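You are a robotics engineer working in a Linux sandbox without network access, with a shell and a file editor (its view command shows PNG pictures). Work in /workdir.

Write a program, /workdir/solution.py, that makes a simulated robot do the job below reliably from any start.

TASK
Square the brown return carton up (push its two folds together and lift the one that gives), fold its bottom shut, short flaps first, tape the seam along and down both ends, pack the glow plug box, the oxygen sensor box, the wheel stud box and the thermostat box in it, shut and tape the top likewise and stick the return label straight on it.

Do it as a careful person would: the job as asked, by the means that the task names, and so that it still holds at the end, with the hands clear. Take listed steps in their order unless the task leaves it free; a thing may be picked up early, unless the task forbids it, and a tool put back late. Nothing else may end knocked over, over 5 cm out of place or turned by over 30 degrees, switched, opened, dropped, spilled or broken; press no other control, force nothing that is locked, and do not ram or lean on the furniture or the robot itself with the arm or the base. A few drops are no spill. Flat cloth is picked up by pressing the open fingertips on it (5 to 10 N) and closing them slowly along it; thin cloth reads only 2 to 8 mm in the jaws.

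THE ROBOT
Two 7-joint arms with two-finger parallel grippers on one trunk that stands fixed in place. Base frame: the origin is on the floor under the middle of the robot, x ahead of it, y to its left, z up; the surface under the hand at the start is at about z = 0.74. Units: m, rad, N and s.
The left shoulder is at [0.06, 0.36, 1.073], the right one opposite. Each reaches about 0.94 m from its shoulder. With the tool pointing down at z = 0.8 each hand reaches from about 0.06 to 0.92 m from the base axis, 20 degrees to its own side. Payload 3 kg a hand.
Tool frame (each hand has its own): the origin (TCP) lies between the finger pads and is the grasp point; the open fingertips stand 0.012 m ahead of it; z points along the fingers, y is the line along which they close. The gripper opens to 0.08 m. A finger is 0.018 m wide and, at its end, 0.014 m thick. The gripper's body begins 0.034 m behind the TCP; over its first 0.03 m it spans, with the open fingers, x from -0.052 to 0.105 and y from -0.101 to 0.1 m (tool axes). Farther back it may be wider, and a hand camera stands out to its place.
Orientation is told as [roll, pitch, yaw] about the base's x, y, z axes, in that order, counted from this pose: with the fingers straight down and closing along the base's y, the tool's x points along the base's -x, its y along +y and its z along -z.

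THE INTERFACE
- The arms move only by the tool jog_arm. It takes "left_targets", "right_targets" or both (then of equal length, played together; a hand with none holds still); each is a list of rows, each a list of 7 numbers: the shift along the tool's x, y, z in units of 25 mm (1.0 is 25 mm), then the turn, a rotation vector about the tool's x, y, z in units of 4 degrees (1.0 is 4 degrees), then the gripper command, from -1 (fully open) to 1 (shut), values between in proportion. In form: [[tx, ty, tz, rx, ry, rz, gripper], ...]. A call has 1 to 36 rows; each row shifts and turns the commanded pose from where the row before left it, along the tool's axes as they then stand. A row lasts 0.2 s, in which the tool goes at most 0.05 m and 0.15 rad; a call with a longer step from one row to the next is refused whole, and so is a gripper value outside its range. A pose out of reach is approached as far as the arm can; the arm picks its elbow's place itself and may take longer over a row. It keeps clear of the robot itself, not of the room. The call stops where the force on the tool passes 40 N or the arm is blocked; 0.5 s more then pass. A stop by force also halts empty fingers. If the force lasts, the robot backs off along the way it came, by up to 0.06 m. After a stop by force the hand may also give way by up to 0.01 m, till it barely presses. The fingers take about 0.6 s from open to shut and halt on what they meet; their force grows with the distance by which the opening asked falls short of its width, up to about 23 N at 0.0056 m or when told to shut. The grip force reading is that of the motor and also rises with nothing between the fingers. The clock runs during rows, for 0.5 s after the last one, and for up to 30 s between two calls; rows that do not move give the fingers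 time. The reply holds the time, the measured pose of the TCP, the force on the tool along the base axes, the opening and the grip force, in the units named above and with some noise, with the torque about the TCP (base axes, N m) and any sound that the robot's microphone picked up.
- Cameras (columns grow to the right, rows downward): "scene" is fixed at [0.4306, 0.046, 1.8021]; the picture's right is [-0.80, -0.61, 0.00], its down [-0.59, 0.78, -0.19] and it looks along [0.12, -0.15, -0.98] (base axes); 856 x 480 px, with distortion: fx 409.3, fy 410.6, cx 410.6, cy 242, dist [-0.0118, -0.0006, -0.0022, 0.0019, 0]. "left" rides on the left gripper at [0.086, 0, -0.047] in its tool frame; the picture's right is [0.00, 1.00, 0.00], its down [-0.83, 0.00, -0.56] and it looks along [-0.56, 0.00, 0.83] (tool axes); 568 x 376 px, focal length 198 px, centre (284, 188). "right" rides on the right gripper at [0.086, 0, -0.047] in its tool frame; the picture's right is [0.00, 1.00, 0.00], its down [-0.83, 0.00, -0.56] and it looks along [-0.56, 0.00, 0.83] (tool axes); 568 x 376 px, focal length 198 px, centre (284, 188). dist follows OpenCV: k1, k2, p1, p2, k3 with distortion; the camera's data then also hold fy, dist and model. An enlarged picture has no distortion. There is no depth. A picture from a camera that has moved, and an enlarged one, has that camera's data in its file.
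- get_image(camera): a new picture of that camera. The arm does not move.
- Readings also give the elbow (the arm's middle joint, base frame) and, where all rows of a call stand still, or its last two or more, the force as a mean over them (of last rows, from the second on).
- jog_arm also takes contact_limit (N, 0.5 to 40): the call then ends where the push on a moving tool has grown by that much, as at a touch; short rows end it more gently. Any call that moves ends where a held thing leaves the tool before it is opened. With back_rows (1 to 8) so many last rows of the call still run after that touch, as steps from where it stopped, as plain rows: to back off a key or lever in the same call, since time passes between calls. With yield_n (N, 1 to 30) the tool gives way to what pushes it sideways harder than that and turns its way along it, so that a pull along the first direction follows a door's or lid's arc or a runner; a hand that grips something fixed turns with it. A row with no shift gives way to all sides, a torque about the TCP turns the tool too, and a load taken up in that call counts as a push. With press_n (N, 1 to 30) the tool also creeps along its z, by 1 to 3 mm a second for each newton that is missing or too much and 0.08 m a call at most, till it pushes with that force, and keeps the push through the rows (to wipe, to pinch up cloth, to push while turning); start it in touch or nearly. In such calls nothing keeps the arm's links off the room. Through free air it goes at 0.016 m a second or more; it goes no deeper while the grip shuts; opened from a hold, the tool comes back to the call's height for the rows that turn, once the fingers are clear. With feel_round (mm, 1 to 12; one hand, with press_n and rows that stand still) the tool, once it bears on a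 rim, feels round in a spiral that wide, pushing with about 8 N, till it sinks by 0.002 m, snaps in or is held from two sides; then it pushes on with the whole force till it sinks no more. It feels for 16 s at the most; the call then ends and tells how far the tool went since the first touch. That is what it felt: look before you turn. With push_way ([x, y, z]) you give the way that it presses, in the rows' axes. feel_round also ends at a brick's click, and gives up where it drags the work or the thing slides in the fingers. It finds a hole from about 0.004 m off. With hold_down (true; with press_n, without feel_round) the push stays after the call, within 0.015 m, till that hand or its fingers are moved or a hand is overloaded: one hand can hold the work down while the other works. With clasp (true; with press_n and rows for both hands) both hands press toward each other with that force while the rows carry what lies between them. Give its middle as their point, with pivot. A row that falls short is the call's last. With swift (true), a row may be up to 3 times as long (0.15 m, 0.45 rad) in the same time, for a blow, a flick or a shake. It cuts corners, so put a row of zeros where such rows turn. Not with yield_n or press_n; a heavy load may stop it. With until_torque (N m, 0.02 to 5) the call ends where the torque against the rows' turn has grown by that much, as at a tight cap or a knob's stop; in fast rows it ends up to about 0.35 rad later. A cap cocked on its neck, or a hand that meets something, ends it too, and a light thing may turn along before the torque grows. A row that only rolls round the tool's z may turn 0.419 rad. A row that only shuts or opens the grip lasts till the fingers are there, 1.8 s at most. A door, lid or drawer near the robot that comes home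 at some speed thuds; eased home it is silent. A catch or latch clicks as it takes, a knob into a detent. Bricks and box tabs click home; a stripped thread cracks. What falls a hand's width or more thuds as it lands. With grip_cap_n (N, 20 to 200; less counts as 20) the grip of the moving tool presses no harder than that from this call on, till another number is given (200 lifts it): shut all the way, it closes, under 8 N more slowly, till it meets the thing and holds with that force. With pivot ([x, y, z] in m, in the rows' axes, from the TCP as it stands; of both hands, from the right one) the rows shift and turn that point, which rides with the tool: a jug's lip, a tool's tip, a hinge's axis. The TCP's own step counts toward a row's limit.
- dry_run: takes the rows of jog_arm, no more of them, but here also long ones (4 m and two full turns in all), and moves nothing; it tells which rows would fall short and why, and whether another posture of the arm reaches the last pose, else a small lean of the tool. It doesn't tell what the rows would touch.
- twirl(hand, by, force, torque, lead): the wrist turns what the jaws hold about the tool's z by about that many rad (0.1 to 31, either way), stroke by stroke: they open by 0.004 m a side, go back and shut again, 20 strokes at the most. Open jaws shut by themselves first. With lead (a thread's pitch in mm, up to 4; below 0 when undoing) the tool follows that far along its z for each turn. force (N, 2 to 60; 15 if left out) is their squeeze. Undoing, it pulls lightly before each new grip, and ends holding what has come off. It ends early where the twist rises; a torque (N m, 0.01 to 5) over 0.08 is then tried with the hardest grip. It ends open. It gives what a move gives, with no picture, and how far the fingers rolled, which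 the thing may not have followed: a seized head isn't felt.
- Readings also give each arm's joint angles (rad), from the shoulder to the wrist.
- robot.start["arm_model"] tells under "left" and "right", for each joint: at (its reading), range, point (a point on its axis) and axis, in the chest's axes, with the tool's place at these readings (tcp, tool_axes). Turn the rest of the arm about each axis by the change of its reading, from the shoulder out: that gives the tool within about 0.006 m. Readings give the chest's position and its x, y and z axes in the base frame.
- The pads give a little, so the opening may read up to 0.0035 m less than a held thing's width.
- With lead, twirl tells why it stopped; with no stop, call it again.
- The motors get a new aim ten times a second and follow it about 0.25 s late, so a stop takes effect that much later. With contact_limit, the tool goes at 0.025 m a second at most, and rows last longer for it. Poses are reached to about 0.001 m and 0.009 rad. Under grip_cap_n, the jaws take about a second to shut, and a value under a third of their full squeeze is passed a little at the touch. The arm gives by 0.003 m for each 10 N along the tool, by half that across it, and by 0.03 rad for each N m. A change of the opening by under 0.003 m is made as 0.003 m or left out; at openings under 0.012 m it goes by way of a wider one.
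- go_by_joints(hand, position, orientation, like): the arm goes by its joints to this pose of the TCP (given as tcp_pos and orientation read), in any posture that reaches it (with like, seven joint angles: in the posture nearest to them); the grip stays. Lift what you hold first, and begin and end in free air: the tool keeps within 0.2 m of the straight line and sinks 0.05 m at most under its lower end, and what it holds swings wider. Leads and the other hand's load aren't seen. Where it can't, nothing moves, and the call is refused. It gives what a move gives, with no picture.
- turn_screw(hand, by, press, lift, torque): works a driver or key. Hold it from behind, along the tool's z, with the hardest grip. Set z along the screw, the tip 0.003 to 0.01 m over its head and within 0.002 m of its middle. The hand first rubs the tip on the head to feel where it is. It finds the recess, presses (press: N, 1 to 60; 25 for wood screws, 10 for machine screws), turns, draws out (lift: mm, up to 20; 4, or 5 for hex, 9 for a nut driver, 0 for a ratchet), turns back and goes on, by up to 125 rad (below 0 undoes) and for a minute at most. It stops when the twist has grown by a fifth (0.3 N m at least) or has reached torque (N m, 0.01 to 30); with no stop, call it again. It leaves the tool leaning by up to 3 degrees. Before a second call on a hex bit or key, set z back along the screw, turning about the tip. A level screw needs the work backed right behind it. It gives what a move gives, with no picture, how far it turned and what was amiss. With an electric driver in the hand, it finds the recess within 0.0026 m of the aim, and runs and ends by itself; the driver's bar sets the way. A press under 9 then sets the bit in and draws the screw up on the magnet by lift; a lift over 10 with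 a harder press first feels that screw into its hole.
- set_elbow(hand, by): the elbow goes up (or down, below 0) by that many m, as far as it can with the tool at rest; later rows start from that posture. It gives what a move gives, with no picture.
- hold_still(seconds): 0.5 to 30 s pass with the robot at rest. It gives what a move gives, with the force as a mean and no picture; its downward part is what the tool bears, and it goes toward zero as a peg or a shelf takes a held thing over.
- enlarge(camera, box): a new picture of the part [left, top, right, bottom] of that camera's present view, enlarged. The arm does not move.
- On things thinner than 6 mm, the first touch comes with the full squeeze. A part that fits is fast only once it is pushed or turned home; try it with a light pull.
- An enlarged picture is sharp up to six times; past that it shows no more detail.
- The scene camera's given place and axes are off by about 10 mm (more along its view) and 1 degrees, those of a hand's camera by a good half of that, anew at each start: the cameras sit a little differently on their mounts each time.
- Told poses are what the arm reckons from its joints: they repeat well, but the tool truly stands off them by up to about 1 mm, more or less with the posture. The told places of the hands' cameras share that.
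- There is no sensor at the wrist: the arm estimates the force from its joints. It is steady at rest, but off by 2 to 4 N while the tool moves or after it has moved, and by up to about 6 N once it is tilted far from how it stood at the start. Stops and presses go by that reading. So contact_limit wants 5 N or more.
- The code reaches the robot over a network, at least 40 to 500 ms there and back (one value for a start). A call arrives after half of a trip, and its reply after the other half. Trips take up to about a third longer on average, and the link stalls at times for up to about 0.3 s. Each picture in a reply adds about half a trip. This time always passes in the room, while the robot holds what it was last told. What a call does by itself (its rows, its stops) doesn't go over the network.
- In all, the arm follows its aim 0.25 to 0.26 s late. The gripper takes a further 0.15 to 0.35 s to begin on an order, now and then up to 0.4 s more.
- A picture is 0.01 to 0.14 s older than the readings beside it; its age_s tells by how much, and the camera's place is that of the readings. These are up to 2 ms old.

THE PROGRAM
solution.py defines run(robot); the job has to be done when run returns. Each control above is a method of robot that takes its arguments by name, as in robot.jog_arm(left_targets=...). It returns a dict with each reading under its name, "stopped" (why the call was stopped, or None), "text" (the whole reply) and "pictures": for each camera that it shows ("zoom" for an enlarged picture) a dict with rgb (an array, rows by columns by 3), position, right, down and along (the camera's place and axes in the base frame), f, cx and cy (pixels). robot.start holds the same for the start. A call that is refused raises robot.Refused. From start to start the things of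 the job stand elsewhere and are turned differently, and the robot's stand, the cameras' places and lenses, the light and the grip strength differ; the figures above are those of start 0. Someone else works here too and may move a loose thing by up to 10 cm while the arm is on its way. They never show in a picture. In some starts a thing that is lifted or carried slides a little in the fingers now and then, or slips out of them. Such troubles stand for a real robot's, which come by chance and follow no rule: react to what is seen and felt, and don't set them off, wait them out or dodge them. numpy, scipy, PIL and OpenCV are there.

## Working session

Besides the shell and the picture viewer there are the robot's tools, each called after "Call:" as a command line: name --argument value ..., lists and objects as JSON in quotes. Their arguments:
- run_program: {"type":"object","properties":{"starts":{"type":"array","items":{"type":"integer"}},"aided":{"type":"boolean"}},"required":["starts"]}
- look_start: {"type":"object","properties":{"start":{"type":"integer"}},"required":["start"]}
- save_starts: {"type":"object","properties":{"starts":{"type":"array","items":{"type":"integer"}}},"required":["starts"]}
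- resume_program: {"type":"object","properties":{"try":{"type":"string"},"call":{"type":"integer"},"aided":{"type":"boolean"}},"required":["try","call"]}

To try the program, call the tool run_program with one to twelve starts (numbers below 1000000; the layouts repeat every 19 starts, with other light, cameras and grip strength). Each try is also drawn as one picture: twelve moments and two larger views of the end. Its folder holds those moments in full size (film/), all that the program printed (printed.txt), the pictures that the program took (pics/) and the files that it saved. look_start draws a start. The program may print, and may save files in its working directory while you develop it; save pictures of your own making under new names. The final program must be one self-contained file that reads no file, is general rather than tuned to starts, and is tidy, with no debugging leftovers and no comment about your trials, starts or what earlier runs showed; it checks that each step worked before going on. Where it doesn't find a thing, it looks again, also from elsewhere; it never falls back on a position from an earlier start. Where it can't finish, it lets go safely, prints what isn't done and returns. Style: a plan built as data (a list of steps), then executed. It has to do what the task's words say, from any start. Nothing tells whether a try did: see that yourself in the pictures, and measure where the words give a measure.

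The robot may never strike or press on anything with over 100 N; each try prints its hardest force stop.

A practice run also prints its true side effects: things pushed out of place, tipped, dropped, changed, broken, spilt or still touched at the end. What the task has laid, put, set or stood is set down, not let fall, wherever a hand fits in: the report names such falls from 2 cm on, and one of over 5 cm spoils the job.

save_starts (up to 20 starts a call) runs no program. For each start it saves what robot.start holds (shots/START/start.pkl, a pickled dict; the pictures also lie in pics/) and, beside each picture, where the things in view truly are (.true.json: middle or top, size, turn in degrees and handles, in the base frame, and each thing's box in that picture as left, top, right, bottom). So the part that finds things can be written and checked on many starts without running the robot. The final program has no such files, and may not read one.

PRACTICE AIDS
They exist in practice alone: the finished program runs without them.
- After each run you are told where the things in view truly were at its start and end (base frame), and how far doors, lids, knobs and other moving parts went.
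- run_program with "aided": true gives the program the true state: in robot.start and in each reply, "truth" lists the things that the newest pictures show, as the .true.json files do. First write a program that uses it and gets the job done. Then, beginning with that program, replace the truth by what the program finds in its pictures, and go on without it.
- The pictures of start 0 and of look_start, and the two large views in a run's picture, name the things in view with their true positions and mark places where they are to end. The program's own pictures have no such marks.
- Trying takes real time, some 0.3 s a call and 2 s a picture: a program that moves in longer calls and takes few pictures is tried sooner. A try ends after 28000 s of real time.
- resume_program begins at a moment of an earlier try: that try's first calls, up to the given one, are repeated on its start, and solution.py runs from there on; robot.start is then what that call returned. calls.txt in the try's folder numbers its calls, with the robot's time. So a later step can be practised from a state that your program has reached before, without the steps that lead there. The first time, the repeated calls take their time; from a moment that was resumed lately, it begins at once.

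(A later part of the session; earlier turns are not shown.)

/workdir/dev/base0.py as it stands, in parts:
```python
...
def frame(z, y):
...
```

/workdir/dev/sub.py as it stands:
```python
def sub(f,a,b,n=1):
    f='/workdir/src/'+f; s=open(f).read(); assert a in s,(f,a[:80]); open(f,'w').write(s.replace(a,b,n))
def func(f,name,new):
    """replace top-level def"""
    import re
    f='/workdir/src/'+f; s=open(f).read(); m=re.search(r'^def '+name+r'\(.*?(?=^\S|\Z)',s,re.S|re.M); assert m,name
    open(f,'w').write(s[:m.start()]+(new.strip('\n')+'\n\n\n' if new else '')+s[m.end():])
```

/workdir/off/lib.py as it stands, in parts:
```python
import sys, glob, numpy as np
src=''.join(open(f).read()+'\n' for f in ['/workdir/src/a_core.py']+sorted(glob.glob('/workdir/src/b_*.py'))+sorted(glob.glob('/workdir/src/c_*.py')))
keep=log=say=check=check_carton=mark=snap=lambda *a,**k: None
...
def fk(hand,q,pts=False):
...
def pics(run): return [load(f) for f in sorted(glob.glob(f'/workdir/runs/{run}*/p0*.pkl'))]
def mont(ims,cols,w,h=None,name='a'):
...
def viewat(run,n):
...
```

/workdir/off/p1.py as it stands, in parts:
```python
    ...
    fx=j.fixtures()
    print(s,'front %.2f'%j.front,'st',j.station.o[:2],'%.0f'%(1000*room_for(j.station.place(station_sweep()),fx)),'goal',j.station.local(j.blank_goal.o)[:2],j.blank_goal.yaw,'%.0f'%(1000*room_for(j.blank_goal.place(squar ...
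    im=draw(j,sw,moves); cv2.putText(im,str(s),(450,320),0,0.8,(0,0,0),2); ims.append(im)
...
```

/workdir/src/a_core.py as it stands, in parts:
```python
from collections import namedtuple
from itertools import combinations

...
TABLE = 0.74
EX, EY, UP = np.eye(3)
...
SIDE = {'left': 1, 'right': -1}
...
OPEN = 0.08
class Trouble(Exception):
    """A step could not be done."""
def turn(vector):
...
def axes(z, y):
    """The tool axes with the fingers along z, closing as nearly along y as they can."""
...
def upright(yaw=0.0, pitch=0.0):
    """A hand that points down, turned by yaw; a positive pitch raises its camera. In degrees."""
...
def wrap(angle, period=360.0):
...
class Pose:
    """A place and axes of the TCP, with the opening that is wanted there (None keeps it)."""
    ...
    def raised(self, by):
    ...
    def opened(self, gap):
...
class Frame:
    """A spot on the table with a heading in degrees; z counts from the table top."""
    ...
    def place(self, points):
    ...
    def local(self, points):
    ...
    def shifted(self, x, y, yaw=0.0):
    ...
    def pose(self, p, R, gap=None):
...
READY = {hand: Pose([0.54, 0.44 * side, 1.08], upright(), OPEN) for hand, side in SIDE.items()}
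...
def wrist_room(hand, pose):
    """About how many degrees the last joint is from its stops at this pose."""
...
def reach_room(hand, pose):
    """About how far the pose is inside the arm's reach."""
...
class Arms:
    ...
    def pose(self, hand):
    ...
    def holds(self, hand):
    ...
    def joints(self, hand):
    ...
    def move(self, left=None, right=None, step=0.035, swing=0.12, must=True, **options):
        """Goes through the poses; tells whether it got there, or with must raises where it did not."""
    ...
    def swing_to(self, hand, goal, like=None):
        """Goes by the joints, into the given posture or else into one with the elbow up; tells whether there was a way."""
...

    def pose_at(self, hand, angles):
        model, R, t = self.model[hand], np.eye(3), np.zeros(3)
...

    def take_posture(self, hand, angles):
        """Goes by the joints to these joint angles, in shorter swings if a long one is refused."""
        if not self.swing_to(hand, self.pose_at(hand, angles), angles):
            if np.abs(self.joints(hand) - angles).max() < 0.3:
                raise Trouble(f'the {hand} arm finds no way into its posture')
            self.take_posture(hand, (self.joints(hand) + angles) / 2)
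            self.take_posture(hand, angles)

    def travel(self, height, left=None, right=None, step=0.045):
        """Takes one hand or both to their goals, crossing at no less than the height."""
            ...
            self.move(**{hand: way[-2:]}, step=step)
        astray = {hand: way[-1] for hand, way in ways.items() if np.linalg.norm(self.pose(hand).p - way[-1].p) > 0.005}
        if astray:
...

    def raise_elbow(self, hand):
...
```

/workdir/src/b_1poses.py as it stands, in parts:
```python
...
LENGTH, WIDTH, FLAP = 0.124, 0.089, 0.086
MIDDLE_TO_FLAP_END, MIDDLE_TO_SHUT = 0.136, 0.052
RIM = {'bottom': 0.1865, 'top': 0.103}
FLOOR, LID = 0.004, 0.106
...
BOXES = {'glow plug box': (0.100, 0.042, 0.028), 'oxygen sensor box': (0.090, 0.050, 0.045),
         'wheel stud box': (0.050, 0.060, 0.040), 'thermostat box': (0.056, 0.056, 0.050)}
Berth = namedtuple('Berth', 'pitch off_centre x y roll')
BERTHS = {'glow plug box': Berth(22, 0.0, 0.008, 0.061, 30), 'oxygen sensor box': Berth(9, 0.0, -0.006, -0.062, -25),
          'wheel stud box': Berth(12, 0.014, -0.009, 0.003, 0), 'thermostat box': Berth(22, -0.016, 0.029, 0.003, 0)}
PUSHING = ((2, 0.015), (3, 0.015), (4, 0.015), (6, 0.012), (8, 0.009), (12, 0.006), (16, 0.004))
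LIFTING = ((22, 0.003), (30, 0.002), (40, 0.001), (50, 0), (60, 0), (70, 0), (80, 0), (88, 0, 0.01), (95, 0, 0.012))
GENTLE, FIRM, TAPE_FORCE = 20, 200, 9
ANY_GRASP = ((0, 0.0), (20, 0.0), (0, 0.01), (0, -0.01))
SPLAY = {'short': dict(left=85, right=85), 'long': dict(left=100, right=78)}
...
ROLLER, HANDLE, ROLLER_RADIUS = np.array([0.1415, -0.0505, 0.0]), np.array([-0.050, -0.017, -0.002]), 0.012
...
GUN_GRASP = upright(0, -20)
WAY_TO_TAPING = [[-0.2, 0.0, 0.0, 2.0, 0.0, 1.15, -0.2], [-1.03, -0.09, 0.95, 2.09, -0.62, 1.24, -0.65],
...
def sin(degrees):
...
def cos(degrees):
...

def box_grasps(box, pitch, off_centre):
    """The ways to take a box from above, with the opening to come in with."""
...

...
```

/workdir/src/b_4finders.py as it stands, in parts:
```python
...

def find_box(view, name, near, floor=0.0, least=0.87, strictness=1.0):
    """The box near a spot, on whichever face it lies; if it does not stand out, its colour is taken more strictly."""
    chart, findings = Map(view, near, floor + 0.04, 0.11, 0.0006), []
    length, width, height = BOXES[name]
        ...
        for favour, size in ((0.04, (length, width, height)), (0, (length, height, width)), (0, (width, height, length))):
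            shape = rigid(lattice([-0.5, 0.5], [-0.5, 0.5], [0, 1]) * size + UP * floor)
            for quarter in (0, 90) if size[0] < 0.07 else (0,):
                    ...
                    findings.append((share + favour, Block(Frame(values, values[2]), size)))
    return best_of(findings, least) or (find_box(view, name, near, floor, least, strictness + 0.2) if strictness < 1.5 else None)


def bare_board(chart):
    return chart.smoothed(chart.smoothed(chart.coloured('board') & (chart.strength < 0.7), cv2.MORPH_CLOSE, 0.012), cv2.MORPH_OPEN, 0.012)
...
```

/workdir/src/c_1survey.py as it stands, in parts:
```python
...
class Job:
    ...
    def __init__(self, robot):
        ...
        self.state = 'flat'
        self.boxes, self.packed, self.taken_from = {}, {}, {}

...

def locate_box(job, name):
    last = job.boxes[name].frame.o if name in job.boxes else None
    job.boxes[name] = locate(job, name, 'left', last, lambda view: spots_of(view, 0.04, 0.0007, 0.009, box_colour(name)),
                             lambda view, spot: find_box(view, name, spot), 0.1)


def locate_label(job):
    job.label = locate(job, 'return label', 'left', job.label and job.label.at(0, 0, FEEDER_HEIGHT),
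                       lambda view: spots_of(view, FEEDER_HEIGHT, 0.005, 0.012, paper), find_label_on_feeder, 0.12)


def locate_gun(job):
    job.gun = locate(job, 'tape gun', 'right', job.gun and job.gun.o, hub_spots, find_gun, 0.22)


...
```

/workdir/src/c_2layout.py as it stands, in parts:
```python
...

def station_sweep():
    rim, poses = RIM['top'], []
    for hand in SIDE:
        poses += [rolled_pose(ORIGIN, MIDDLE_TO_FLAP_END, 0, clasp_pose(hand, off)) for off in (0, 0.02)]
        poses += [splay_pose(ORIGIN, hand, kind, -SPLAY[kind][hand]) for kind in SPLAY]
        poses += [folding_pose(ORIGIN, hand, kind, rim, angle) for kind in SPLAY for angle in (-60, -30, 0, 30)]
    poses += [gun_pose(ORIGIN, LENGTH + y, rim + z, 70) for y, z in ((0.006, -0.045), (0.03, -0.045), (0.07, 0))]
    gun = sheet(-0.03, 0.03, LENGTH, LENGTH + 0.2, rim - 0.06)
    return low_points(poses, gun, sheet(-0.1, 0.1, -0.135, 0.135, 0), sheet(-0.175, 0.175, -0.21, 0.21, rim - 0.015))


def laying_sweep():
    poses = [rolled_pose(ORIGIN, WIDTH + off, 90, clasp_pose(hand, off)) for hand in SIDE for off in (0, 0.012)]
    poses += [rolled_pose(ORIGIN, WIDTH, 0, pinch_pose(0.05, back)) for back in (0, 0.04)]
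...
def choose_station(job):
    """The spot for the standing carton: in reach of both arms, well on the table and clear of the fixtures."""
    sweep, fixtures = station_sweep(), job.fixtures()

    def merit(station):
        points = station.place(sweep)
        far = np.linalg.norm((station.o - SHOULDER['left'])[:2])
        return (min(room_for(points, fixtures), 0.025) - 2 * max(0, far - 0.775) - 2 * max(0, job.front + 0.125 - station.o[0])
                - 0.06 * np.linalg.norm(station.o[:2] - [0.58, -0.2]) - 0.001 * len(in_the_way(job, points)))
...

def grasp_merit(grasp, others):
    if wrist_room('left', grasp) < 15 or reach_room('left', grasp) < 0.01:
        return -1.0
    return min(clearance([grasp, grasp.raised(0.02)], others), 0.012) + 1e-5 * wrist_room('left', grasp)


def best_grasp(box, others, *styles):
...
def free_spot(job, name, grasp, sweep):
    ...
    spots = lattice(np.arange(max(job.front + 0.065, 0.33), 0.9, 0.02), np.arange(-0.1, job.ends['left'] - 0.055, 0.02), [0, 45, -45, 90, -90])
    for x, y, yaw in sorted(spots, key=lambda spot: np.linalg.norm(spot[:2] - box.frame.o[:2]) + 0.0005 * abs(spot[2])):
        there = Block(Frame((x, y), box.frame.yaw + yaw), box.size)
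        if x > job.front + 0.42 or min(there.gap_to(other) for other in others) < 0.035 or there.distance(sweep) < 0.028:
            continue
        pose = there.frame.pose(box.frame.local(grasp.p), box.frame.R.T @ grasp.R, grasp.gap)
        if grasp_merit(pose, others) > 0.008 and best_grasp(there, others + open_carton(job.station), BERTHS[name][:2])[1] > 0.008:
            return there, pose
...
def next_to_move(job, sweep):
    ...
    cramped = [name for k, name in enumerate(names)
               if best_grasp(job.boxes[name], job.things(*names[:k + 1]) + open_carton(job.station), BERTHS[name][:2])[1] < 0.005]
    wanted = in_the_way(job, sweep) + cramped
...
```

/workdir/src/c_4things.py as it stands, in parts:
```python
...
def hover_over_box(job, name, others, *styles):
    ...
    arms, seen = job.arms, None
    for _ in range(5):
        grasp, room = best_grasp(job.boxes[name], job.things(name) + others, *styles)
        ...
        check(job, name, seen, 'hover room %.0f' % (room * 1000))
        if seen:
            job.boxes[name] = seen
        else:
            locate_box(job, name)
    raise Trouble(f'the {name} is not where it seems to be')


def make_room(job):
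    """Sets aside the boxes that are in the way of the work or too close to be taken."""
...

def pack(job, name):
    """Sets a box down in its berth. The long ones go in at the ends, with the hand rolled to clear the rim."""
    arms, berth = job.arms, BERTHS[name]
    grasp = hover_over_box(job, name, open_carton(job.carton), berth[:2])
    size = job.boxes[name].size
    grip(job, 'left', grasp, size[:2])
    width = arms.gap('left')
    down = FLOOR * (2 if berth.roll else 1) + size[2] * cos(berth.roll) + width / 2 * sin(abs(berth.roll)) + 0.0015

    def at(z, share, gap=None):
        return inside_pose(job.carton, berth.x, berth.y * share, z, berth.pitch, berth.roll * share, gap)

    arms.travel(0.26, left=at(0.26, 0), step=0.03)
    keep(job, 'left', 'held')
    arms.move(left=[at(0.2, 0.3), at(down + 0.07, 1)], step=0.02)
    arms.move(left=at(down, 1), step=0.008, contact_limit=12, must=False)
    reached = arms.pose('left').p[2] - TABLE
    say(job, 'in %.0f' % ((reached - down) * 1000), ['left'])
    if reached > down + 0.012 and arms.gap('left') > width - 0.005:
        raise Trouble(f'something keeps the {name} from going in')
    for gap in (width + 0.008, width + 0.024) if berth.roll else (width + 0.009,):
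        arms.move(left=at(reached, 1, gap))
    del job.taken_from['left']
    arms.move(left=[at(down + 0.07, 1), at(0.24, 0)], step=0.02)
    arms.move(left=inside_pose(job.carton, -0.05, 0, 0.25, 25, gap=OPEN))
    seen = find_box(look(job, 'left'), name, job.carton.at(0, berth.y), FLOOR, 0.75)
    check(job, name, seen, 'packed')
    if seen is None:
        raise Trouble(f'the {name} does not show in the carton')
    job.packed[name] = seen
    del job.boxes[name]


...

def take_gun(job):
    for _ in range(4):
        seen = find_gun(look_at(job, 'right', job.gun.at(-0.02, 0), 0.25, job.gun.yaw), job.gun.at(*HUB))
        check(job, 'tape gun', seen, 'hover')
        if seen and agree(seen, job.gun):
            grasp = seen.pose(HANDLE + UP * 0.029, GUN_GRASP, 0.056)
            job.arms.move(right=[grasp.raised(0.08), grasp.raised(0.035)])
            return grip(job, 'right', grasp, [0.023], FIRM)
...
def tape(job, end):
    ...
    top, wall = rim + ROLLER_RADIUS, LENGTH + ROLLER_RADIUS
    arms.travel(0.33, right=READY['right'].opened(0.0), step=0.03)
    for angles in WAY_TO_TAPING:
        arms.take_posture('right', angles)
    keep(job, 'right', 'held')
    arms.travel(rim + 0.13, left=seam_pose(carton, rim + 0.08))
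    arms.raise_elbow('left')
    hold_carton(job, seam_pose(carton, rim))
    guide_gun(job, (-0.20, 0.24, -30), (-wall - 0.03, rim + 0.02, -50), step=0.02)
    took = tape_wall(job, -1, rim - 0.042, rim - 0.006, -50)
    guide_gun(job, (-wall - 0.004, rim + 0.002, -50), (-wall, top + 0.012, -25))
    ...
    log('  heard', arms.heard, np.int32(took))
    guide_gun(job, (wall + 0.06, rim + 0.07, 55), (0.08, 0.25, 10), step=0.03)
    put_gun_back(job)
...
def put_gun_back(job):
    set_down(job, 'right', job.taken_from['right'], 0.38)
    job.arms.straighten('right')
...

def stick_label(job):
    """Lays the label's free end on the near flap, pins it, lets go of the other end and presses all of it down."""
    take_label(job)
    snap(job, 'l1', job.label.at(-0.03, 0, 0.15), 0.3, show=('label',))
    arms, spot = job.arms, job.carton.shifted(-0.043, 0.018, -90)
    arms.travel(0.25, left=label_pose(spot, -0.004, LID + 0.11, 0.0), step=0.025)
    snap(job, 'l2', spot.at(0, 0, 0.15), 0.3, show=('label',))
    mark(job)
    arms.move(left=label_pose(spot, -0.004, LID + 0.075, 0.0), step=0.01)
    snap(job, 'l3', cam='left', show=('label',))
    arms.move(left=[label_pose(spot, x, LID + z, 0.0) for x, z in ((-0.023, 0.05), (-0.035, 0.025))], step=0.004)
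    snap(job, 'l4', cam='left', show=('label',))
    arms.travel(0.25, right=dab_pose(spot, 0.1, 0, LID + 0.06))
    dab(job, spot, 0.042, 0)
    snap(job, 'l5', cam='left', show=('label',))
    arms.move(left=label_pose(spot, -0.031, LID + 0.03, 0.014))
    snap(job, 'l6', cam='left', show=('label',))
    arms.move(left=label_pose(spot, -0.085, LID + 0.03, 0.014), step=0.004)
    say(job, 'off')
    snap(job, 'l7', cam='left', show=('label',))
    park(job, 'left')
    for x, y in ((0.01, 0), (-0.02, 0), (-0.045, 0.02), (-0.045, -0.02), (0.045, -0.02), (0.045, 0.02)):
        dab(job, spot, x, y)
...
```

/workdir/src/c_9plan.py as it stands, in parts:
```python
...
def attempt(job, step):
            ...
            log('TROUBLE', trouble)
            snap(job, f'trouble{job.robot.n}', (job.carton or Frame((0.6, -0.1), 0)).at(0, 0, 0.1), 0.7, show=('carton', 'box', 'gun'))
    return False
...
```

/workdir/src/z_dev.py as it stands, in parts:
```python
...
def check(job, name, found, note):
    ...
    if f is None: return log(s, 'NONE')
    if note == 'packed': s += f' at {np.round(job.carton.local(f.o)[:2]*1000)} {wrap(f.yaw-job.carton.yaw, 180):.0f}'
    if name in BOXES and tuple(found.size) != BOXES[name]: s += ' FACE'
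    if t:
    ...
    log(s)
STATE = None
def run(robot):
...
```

View /workdir/view/a.png

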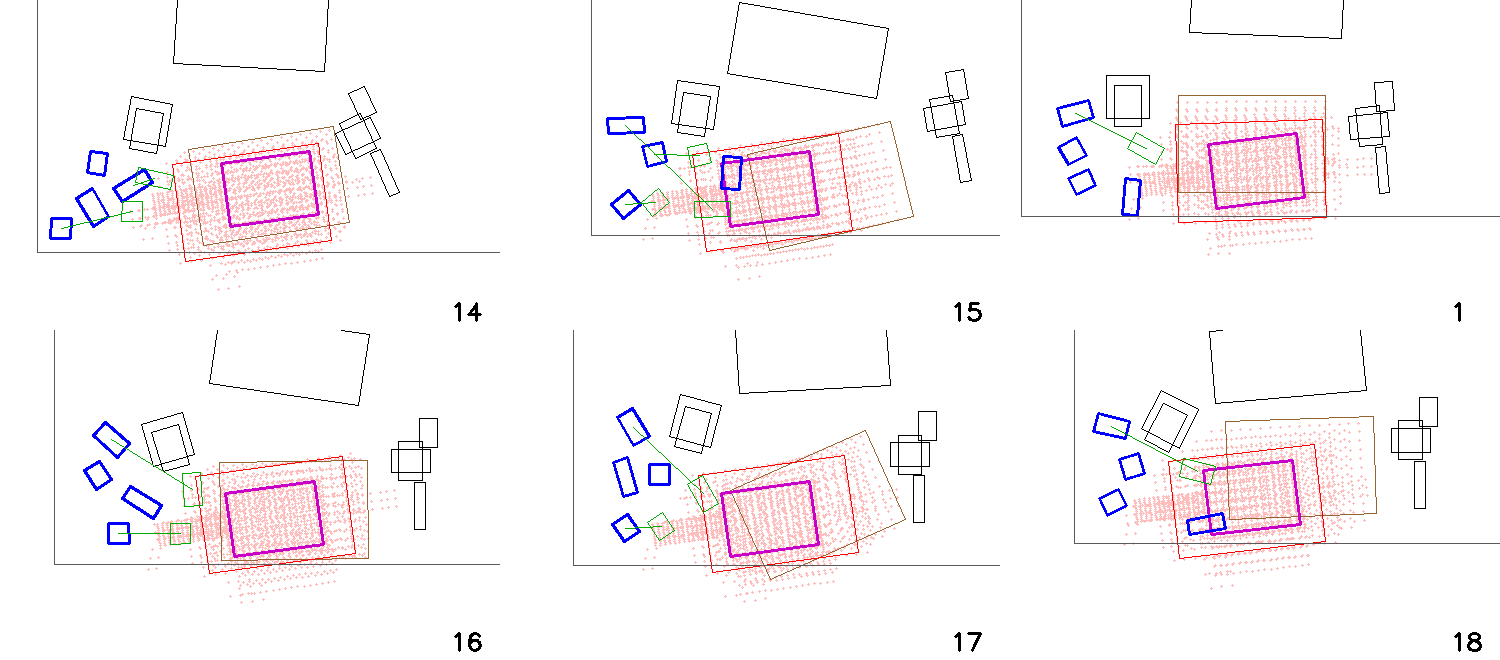

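```bash
cd /workdir && python3 - <<'E'
exec(open('/workdir/dev/sub.py').read())
func('c_2layout.py','station_sweep','''
def station_sweep():
    poses = [rolled_pose(ORIGIN, MIDDLE_TO_FLAP_END, 0, clasp_pose(hand, off)) for hand in SIDE for off in (0, 0.02)]
    poses += [splay_pose(ORIGIN, hand, kind, -SPLAY[kind][hand]) for hand in SIDE for kind in SPLAY]
    return low_points(poses, sheet(-0.1, 0.1, -0.135, 0.135, 0), sheet(-0.175, 0.175, -0.21, 0.21, RIM['top'] - 0.015))


def closing_sweep():
    rim = RIM['top']
    poses = [folding_pose(ORIGIN, hand, kind, rim, angle) for hand in SIDE for kind in SPLAY for angle in (-60, -30, 0, 30)]
    poses += [gun_pose(ORIGIN, LENGTH + y, rim + z, 70) for y, z in ((0.006, -0.045), (0.03, -0.045), (0.07, 0))]
    return low_points(poses + [seam_pose(ORIGIN, rim)], sheet(-0.03, 0.03, LENGTH, LENGTH + 0.2, rim - 0.06))
''')
sub('c_2layout.py',"""    sweep, fixtures = station_sweep(), job.fixtures()

    def merit(station):
        points = station.place(sweep)
""","""    sweep, closing, fixtures = station_sweep(), closing_sweep(), job.fixtures()

    def merit(station):
        points = station.place(sweep)
        room = min(room_for(points, fixtures), room_for(station.place(closing), fixtures), 0.025)
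""")
sub('c_2layout.py',"return (min(room_for(points, fixtures), 0.025) - 2 * max","return (room - 2 * max")
func('b_1poses.py','box_grasps','''
def box_grasps(box, pitch, off_centre, roll=0):
    """The ways to take a box from above, with the opening to come in with."""
    length, width, height = box.size
    R = turn(EX * roll * D) @ upright(0, pitch)
    return [box.frame.shifted(0, 0, yaw).pose([-off_centre, 0, height - 0.001], R, min(OPEN, across + 0.02))
            for yaw, across in ((0, width), (90, length), (180, width), (270, length)) if across < 0.07]
''')
sub('b_1poses.py',"(0, 0.01), (0, -0.01))","(0, 0.01), (0, -0.01), (0, 0.0, 16), (0, 0.0, -16))")
func('c_2layout.py','grasp_merit','''
def grasp_merit(grasp, others):
    if wrist_room('left', grasp) < 15 or reach_room('left', grasp) < 0.01:
        return -1.0
    return min(clearance([grasp, grasp.raised(0.02)], others), 0.014 - 0.018 * abs(grasp.R[2, 1])) + 1e-5 * wrist_room('left', grasp)
''')
sub('c_2layout.py',"""    for x, y, yaw in sorted(spots, key=lambda spot: np.linalg.norm(spot[:2] - box.frame.o[:2]) + 0.0005 * abs(spot[2])):
        there = Block(Frame((x, y), box.frame.yaw + yaw), box.size)
        if x > job.front + 0.42 or min(there.gap_to(other) for other in others) < 0.035 or there.distance(sweep) < 0.028:
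""","""    spots = sorted(spots, key=lambda spot: np.linalg.norm(spot[:2] - box.frame.o[:2]) + 0.0005 * abs(spot[2]))
    for margin, (x, y, yaw) in product((0.028, 0.017), spots):
        there = Block(Frame((x, y), box.frame.yaw + yaw), box.size)
        if x > job.front + 0.42 or there.distance(sweep) < margin or min(there.gap_to(other) for other in others) < 1.25 * margin:
""")
sub('c_2layout.py',"BERTHS[name][:2])[1] < 0.005]","BERTHS[name][:2])[1] < 0.007]")
sub('c_2layout.py',"BERTHS[name][:2])[1] > 0.008:","BERTHS[name][:2])[1] > 0.011:")
sub('a_core.py',"import combinations","import combinations, product")
E
cd off; python3 p1.py $(seq 0 18) | cut -c1-40,60-250
```

```text
0 front 0.39 st [ 0.56 -0.23] 31 goal [-slide 64 lying [ 0.03 -0.  ] 8.0 22 crowd 0 0  ther(15) oxyg(15) t=3
1 front 0.50 st [ 0.62 -0.16] 43 goal [0ide 66 lying [ 0.03 -0.  ] 7.0 30 crowd 0 0  oxyg(15) t=3
2 front 0.38 st [ 0.57 -0.21] 31 goal [-slide 40 lying [ 0.03 -0.  ] 8.0 22 crowd 0 0  glow(15) t=2
3 front 0.16 st [ 0.56 -0.2 ] 13 goal [- slide 45 lying [-0.03  0.04] 18.0 14 crowd 0 0  oxyg(11) ther(16) t=2
4 front 0.45 st [ 0.57 -0.2 ] 13 goal [- slide 25 lying [ 0.03 -0.  ] 18.0 23 crowd 0 0  ther(15) t=3
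5 front 0.44 st [ 0.57 -0.2 ] 43 goal [-slide 31 lying [ 0.03 -0.  ] 8.0 49 crowd 0 0  glow(15) ther(16) oxyg(4) t=4
6 front 0.26 st [ 0.48 -0.25] 22 goal [-85714285714 23 slide 48 lying [0. 0.] 4.285714285714286 27 crowd 0 0  oxyg(11) t=3
7 front 0.33 st [ 0.55 -0.21] 43 goal [-slide 38 lying [0.01 0.  ] 8.0 22 crowd 0 0  ther(15) glow(15) t=3
8 front 0.54 st [ 0.65 -0.15] 15 goal [0000000002 22 slide 13 lying [0.03 0.  ] 6.2 34 crowd 0 0  glow(15) whee(15) ther(15) t=5
9 front 0.40 st [ 0.57 -0.2 ] 29 goal [- slide 67 lying [ 0.03 -0.  ] 8.0 30 crowd 0 0  ther(15) t=2
10 front 0.49 st [ 0.62 -0.16] 13 goal [lide 73 lying [ 0.03 -0.  ] 7.0 50 crowd 0 0  whee(14) glow(16) oxyg(15) t=3
11 front 0.35 st [ 0.53 -0.24] 27 goal [8571428571429 27 slide 17 lying [-0.01  0.04] 6.571428571428571 23 crowd 0 0  glow(11) t=3
12 front 0.45 st [ 0.57 -0.2 ] 14 goal [lide 19 lying [ 0.03 -0.  ] 8.0 51 crowd 0 0  glow(15) whee(15) t=3
13 front 0.49 st [ 0.62 -0.16] 26 goal [lide 47 lying [ 0.03 -0.  ] 7.0 34 crowd 0 0  oxyg(15) t=2
14 front 0.40 st [ 0.57 -0.2 ] 30 goal [ slide 17 lying [-0.    0.04] 8.0 22 crowd 0 0  ther(15) glow(8) t=3
15 front 0.45 st [ 0.57 -0.2 ] 13 goal [ slide 49 lying [ 0.03 -0.  ] 8.0 47 crowd 0 0  ther(15) glow(16) oxyg(15) t=4
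16 front 0.45 st [ 0.57 -0.21] 16 goal [lide 42 lying [ 0.03 -0.  ] 8.0 39 crowd 0 0  ther(16) glow(12) oxyg(15) t=3
17 front 0.45 st [ 0.57 -0.2 ] 37 goal [lide 50 lying [ 0.03 -0.  ] 8.0 53 crowd 0 0  oxyg(15) t=3
18 front 0.51 st [ 0.64 -0.15] 13 goal [ slide 13 lying [ 0.03 -0.  ] 6.6 27 crowd 0 0  oxyg(15)there is no free place for the glow plug box t=5
```

```bash
cd /workdir && sed -i 's/(0, 0.0, 16), (0, 0.0, -16))/(15, 0.0, 16), (15, 0.0, -16))/' src/b_1poses.py && cat > /tmp/a.py <<'E'
exec(open('off/lib.py').read())
def gunof(p): G=p.R@GUN_GRASP.T; return p.p-G@HANDLE,G
for q in WAY_TO_TAPING:
    p,P=fk('right',q,True); o,G=gunof(p); print(p.p,'gun',o,'gx',G[:,0],'gz',G[:,2],'elbow',P[3])
ims=[]
for d in pics('088_start68')[-70:]:
    if d['kw']['camera']=='right' and any('gun' in t['name'] for t in d['truth']):
        t=[t for t in d['truth'] if 'gun' in t['name']][0]
        if t.get('tilt',0)>45:
            v=View(d['pic']); u=np.int32(v.pixels(np.array(t['centre']))); r=int(v.focal*0.19/np.linalg.norm(v.eye-t['centre'])); im=v.rgb[max(0,u[1]-r):u[1]+r,max(0,u[0]-r):u[0]+r]
            if im.size: ims.append(im)
print(t)
z=[d for d in pics('088_start68')[:40] if 'box' in d['kw']]; 
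z=[d['pic']['rgb'] for d in z if d['kw']['camera']=='right']
g=[d['pic']['rgb'] for d in pics('088_start68') if d['tag'] in('grasp','held')]
mont(ims[:5]+z[1:2]+g[:2],4,400)
E
python3 /tmp/a.py
```

```text
[ 0.6  -0.47  1.1 ] gun [ 0.65 -0.45  1.08] gx [ 0.94  0.   -0.35] gz [ 0.35 -0.    0.94] elbow [ 0.14 -0.38  1.39]
[ 0.57 -0.5   1.11] gun [ 0.59 -0.47  1.07] gx [ 0.58  0.32 -0.75] gz [0.32 0.76 0.57] elbow [ 0.13 -0.34  1.39]
[ 0.59 -0.5   1.1 ] gun [ 0.56 -0.51  1.06] gx [-0.15 -0.09 -0.98] gz [-0.08  0.99 -0.08] elbow [ 0.16 -0.3   1.38]
[ 0.63 -0.49  1.11] gun [ 0.63 -0.48  1.06] gx [-0.08  0.49 -0.87] gz [-0.99 -0.17 -0.  ] elbow [ 0.06 -0.66  1.2 ]
{'name': 'red tape gun', 'centre': [0.572, -0.61, 0.789], 'size': [0.307, 0.125, 0.058], 'yaw': 101.0, 'tilt': 90, 'foot_top_z': [0.676, 0.903], 'handles': [[0.589, -0.702, 0.772]]}
```

View /workdir/view/a.png

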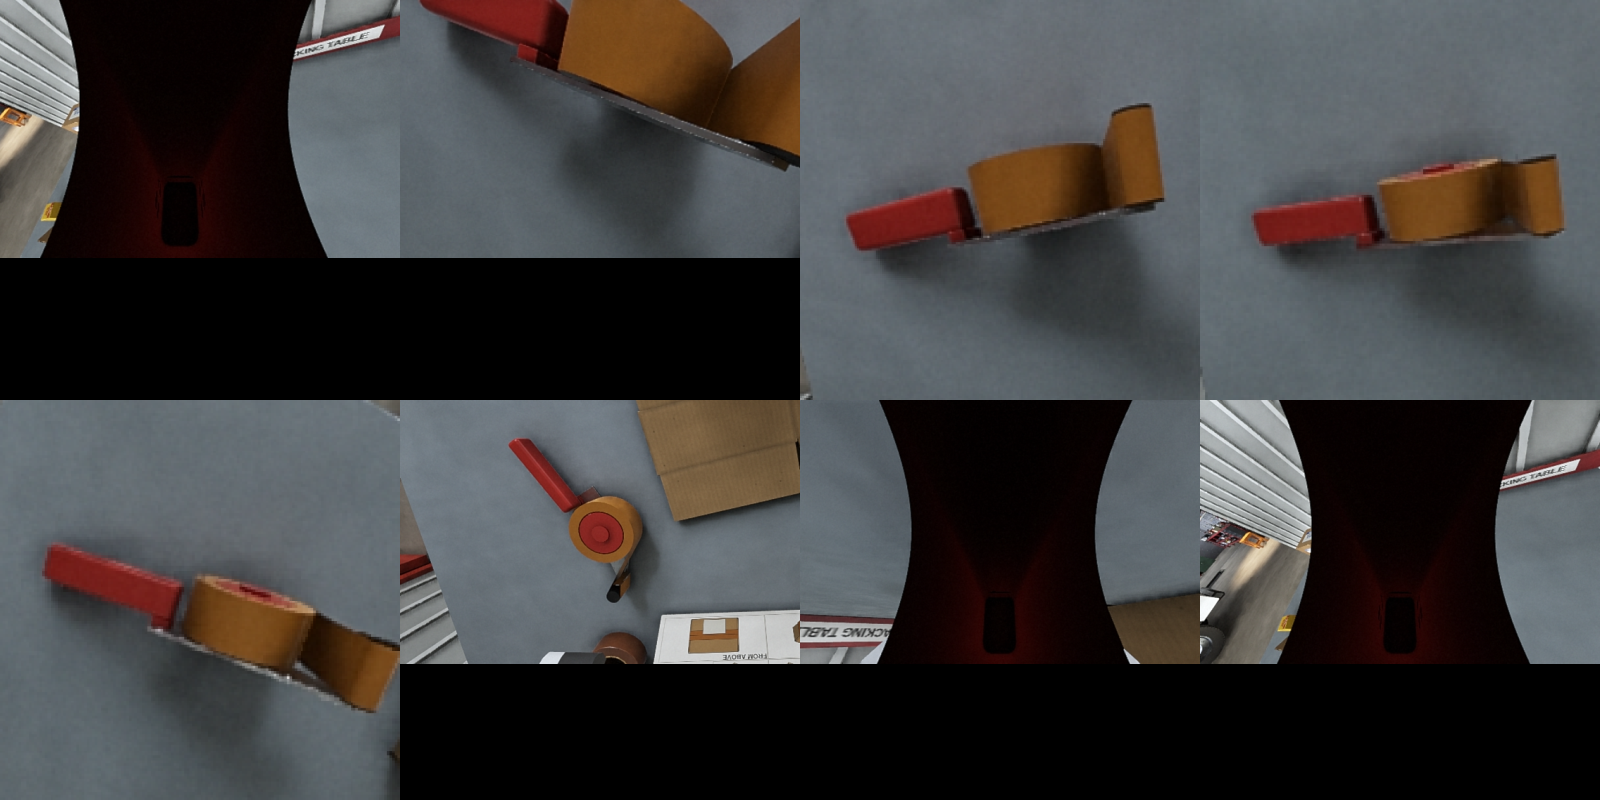

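```bash
cd /workdir
cat > /tmp/a.py <<'E'
exec(open('off/lib.py').read())
import re
ims=[]
for run in ('088_start61','088_start69','088_start70'):
  for l in open(f'runs/{run}/log.txt'):
    m=re.search(r'#(\d+)   see (.* box) packed',l)
    if m:
        v,j,d=viewat(run,int(m[1])); s=''
        ch=Map(v,j.carton.o,0.045,0.15,0.001); L=np.abs(j.carton.local(ch.points)); ins=(L[...,0]<0.085)&(L[...,1]<0.12)
        for n in BOXES:
            s+=' '+n[:4]+' '+'/'.join('%d'%(ch.smoothed(ch.coloured(n,k),cv2.MORPH_OPEN,0.002)&ins).sum() for k in (1,1.3))
        print(run[-2:],m[2][:4],s); ims.append(v.rgb)
mont(ims[:8],4,400,265)
E
python3 /tmp/a.py
```

```text
61 glow  glow 2703/2698 oxyg 0/0 whee 1111/0 ther 496/341
61 oxyg  glow 2749/2728 oxyg 2066/1823 whee 830/0 ther 526/321
61 whee  glow 2725/2707 oxyg 1915/1702 whee 4267/1816 ther 577/344
61 ther  glow 2686/2671 oxyg 1852/1652 whee 5100/1974 ther 2579/2202
69 glow  glow 2690/2690 oxyg 0/0 whee 150/0 ther 591/371
69 oxyg  glow 2691/2691 oxyg 1897/1642 whee 316/0 ther 611/382
69 whee  glow 2628/2628 oxyg 1865/1708 whee 3482/2067 ther 730/439
69 ther  glow 2594/2594 oxyg 1854/1641 whee 4386/2324 ther 2937/2544
70 glow  glow 2630/2630 oxyg 0/0 whee 318/0 ther 566/370
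70 oxyg  glow 2691/2691 oxyg 1700/1602 whee 236/0 ther 570/416
```

View /workdir/view/a.png

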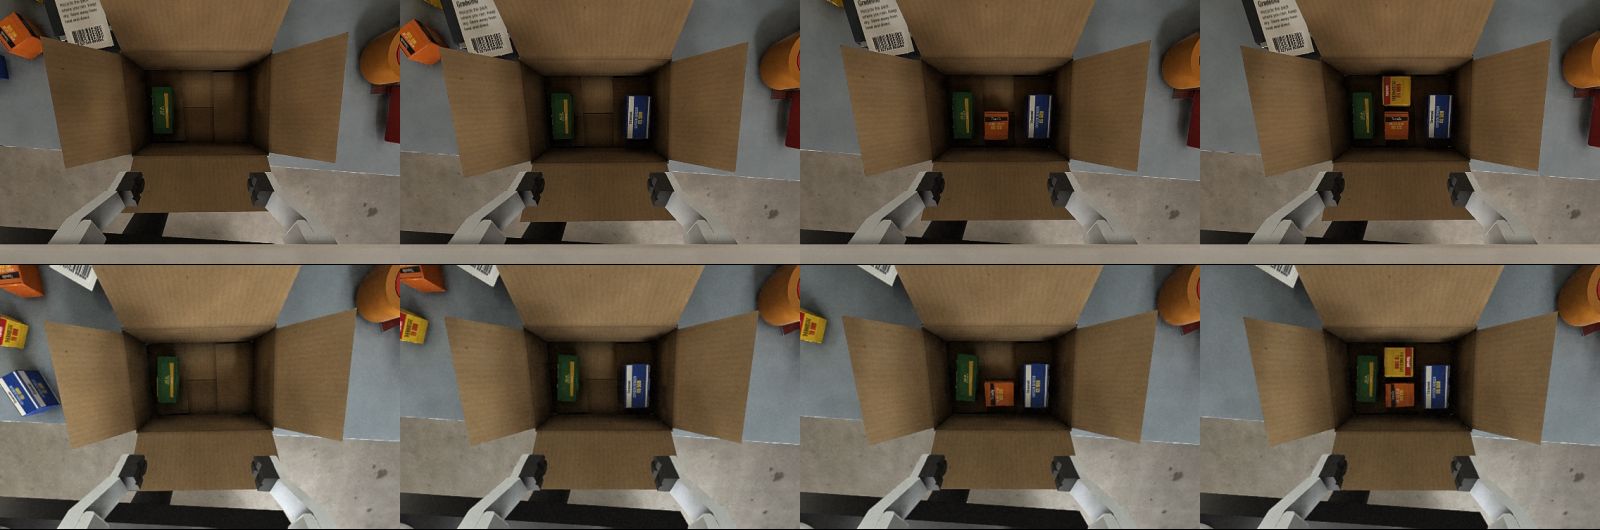

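```bash
cd /workdir && python3 - <<'E'
exec(open('/workdir/dev/sub.py').read())
sub('b_1poses.py',"""Berth = namedtuple('Berth', 'pitch off_centre x y roll')
BERTHS = {'glow plug box': Berth(22, 0.0, 0.008, 0.061, 30), 'oxygen sensor box': Berth(9, 0.0, -0.006, -0.062, -25),
          'wheel stud box': Berth(12, 0.014, -0.009, 0.003, 0), 'thermostat box': Berth(22, -0.016, 0.029, 0.003, 0)}
""","""LEFT_ROW, MIDDLE_ROW, RIGHT_ROW = (0.061, 30), (0.003, 0), (-0.062, -25)
Berth = namedtuple('Berth', 'pitch off_centre x rows')
BERTHS = {'glow plug box': Berth(22, 0.0, 0.008, (LEFT_ROW, RIGHT_ROW)),
          'oxygen sensor box': Berth(9, 0.0, -0.006, (RIGHT_ROW, LEFT_ROW, MIDDLE_ROW)),
          'wheel stud box': Berth(12, 0.014, -0.009, (MIDDLE_ROW, LEFT_ROW, RIGHT_ROW)),
          'thermostat box': Berth(22, -0.016, 0.029, (MIDDLE_ROW, LEFT_ROW, RIGHT_ROW))}
""")
func('c_4things.py','pack','''
def pack(job, name):
    """Sets a box down in the first row of the carton that has room; at the ends the hand rolls to clear the rim."""
    if name not in job.boxes:
        return
    arms, berth = job.arms, BERTHS[name]
    grasp = hover_over_box(job, name, open_carton(job.carton), berth[:2])
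    size = job.boxes[name].size
    grip(job, 'left', grasp, size[:2])
    width = arms.gap('left')
    for y, roll in berth.rows:
        def at(z, share, gap=None):
            return inside_pose(job.carton, berth.x, y * share, z, berth.pitch, roll * share, gap)

        down = FLOOR * (2 if roll else 1) + size[2] * cos(roll) + width / 2 * sin(abs(roll)) + 0.0015
        arms.travel(0.26, left=at(0.26, 0), step=0.03)
        keep(job, 'left', 'held')
        arms.move(left=[at(0.2, 0.3), at(down + 0.07, 1)], step=0.02)
        arms.move(left=at(down, 1), step=0.008, contact_limit=12, must=False)
        reached = arms.pose('left').p[2] - TABLE
        say(job, 'in %.0f' % ((reached - down) * 1000), ['left'])
        if reached - down + size[2] < 0.086:
            for gap in (width + 0.008, width + 0.024) if roll else (width + 0.009,):
                arms.move(left=at(reached, 1, gap))
        arms.move(left=[at(down + 0.07, 1), at(0.25, 0)], step=0.02)
        if not arms.holds('left'):
            del job.taken_from['left']
            locate_box(job, name)
            break
    if name in job.boxes:
        raise Trouble(f'the {name} is not in the carton')
''')
sub('c_4things.py',"""        if seen:
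            job.boxes[name] = seen
        else:
            locate_box(job, name)
    raise""","""        if seen is None:
            break
        job.boxes[name] = seen
    locate_box(job, name)
    raise""")
sub('c_4things.py',"is not where it seems to be')\n\n\ndef make_room","was not where it had been seen')\n\n\ndef make_room")
func('c_1survey.py','locate_box','''
def locate_box(job, name):
    """Finds a box on the table, or strikes it off the list if it is in the carton."""
    if job.state == 'top wide open':
        park(job, 'right')
        bring(job, 0.25, left=inside_pose(job.carton, -0.05, 0, 0.25, 25, gap=OPEN))
        if shows_inside(look(job, 'left'), job.carton, name):
            check(job, name, job.carton, 'packed')
            del job.boxes[name]
            return
    last = job.boxes[name].frame.o if name in job.boxes else None
    job.boxes[name] = locate(job, name, 'left', last, lambda view: spots_of(view, 0.04, 0.0007, 0.009, box_colour(name)),
                             lambda view, spot: find_box(view, name, spot), 0.1)
''')
sub('c_1survey.py',"self.boxes, self.packed, self.taken_from = {}, {}, {}","self.boxes, self.taken_from = {}, {}")
sub('b_4finders.py',"def bare_board(","""def shows_inside(view, carton, name):
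    chart = Map(view, carton.o, 0.045, 0.16, 0.001)
    inside = (np.abs(carton.local(chart.points)[..., :2]) < [WIDTH, LENGTH]).all(axis=2)
    return (chart.smoothed(chart.coloured(name, 1.3), cv2.MORPH_OPEN, 0.002) & inside).sum() * chart.cell ** 2 > 0.0008


def bare_board(""")
s=open('src/b_4finders.py').read()
s=s.replace("near, floor=0.0, least","near, least").replace("floor + 0.04","0.04").replace(" * size + UP * floor"," * size").replace("near, floor, least","near, least")
open('src/b_4finders.py','w').write(s)
sub('z_dev.py',"""    if note == 'packed': s += f' at {np.round(job.carton.local(f.o)[:2]*1000)} {wrap(f.yaw-job.carton.yaw, 180):.0f}'
""","""    if note == 'packed': return log(s, t and (np.round(f.local(np.array(t['centre']))*1000), round(wrap(t['yaw']-f.yaw, 90)), t.get('tilt')))
""")
sub('a_core.py','''    def take_posture(self, hand, angles):
        """Goes by the joints to these joint angles, in shorter swings if a long one is refused."""
        if not self.swing_to(hand, self.pose_at(hand, angles), angles):
            if np.abs(self.joints(hand) - angles).max() < 0.3:
                raise Trouble(f'the {hand} arm finds no way into its posture')
            self.take_posture(hand, (self.joints(hand) + angles) / 2)
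            self.take_posture(hand, angles)
''','''    def take_posture(self, hand, angles, place, halvings=2):
        """Goes by the joints to a place, with about these joint angles, in shorter swings if a long one is refused."""
        if not self.swing_to(hand, Pose(place, self.axes_at(hand, angles)), angles):
            if not halvings:
                raise Trouble(f'the {hand} arm finds no way into its posture')
            self.take_posture(hand, (self.joints(hand) + angles) / 2, (self.aim[hand].p + place) / 2, halvings - 1)
            self.take_posture(hand, angles, place, halvings - 1)
''')
s=open('src/a_core.py').read(); a=s.index("    def pose_at("); b=s.index("    def take_posture(")
s=s[:a]+'''    def axes_at(self, hand, angles):
        model, R = self.model[hand], np.eye(3)
        for axis, zero, angle in zip(model['axis'], model['at'], angles):
            R = R @ turn(axis / np.linalg.norm(axis) * (angle - zero))
        _, y, z = np.array(model['tool_axes'])
        return R @ axes(z, y)

'''+s[b:]
s=s.replace("way[-1].p) > 0.005}","way[-1].p) > 0.008}")
open('src/a_core.py','w').write(s)
sub('c_4things.py',"""    arms.travel(0.33, right=READY['right'].opened(0.0), step=0.03)
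    for angles in WAY_TO_TAPING:
        arms.take_posture('right', angles)
    keep(job, 'right', 'held')
    arms.travel(rim + 0.13, left=seam_pose(carton, rim + 0.08))
    arms.raise_elbow('left')
    hold_carton(job, seam_pose(carton, rim))
    guide_gun(job, (-0.20, 0.24, -30), (-wall - 0.03, rim + 0.02, -50), step=0.02)
""","""    beside = Pose([max(job.front + 0.2, 0.52), carton.o[1] - 0.36, TABLE + 0.29], upright(), 0.0)
    arms.travel(0.15, right=beside, step=0.03)
    for angles in WAY_TO_TAPING:
        arms.take_posture('right', angles, beside.p)
    keep(job, 'right', 'held')
    guide_gun(job, (-wall - 0.04, rim - 0.02, -50), step=0.02)
""")
sub('c_4things.py',"""    take_gun(job)
    arms, carton, rim = job.arms, job.carton, RIM[end]
    top, wall = rim + ROLLER_RADIUS, LENGTH + ROLLER_RADIUS
""","""    take_gun(job)
    arms, carton, rim = job.arms, job.carton, RIM[end]
    top, wall = rim + ROLLER_RADIUS, LENGTH + ROLLER_RADIUS
    arms.travel(rim + 0.13, left=seam_pose(carton, rim + 0.08))
    arms.raise_elbow('left')
    hold_carton(job, seam_pose(carton, rim))
""")
sub('c_4things.py',"(0.08, 0.25, 10), step=0.03)","(0.08, rim + 0.06, 10), (-0.2, rim + 0.06, 0), step=0.03)")
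sub('c_4things.py',"job.taken_from['right'], 0.38)","job.taken_from['right'], 0.2)")
func('c_4things.py','stick_label','''
def stick_label(job):
    """Lays the label's free end on the near flap, pins it, lets go of the other end and presses all of it down."""
    arms, spot = job.arms, job.carton.shifted(-0.043, 0.0, -90)
    take_label(job)
    arms.travel(0.25, left=label_pose(spot, -0.004, LID + 0.11, 0.0), step=0.025)
    look_at_label = bring(job, right=lookout_pose('right', spot.at(0.12, 0, LID), 0.4)), look(job, 'right'), look(job, 'left')
    arms.move(left=label_pose(spot, -0.004, LID + 0.075, 0.0), step=0.01)
    arms.move(left=[label_pose(spot, x, LID + z, 0.0) for x, z in ((-0.023, 0.05), (-0.035, 0.025))], step=0.004)
    arms.travel(0.25, right=dab_pose(spot, 0.1, 0, LID + 0.06))
    dab(job, spot, 0.042, 0)
    arms.move(left=label_pose(spot, -0.031, LID + 0.03, 0.014))
    arms.move(left=label_pose(spot, -0.085, LID + 0.03, 0.014), step=0.004)
    park(job, 'left')
    for x, y in ((0.01, 0), (-0.02, 0), (-0.045, 0.02), (-0.045, -0.02), (0.045, -0.02), (0.045, 0.02)):
        dab(job, spot, x, y)
    middle = spot.at(0, 0, LID)
    seen = find_label(close_up(job, 'right', look_at(job, 'right', middle, 0.42), middle, 0.13), middle, LID)
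    log('label', seen and (np.round(spot.local(seen.o) * 1000), wrap(seen.yaw - spot.yaw, 180)))
    if seen is None or abs(wrap(seen.yaw - spot.yaw, 180)) > 7:
        raise Trouble('the label does not lie straight on the carton')
''')
sub('c_9plan.py',"range(5)","range(TRIES)")
sub('c_9plan.py',"Step = ","TRIES = 6\nStep = ")
sub('c_9plan.py',"""            snap(job, f'trouble""","""            tired(job, step, trouble)
            snap(job, f'trouble""")
sub('z_dev.py',"STATE = None","""def tired(job, step, trouble):
    key = step.name, str(trouble)[:22]; job.robot.seen = getattr(job.robot, '__dict__').get('seen', []) + [key]
    if job.robot.seen.count(key) >= 4: raise RuntimeError('TIRED')
_print = print
def print(*a, **k):
    if 'file' in k or a[0].startswith(('Not', 'The')): _print(*a, **k)
STATE = None""")
E
cd src; ./B t0.py; grep -n "0.018" old/v084/c_4things.py
```

```text
131:    for depth in np.arange(-0.005, 0.018, 0.0025):
230:    arms, spot = job.arms, job.carton.shifted(-0.043, 0.018, -90)
```

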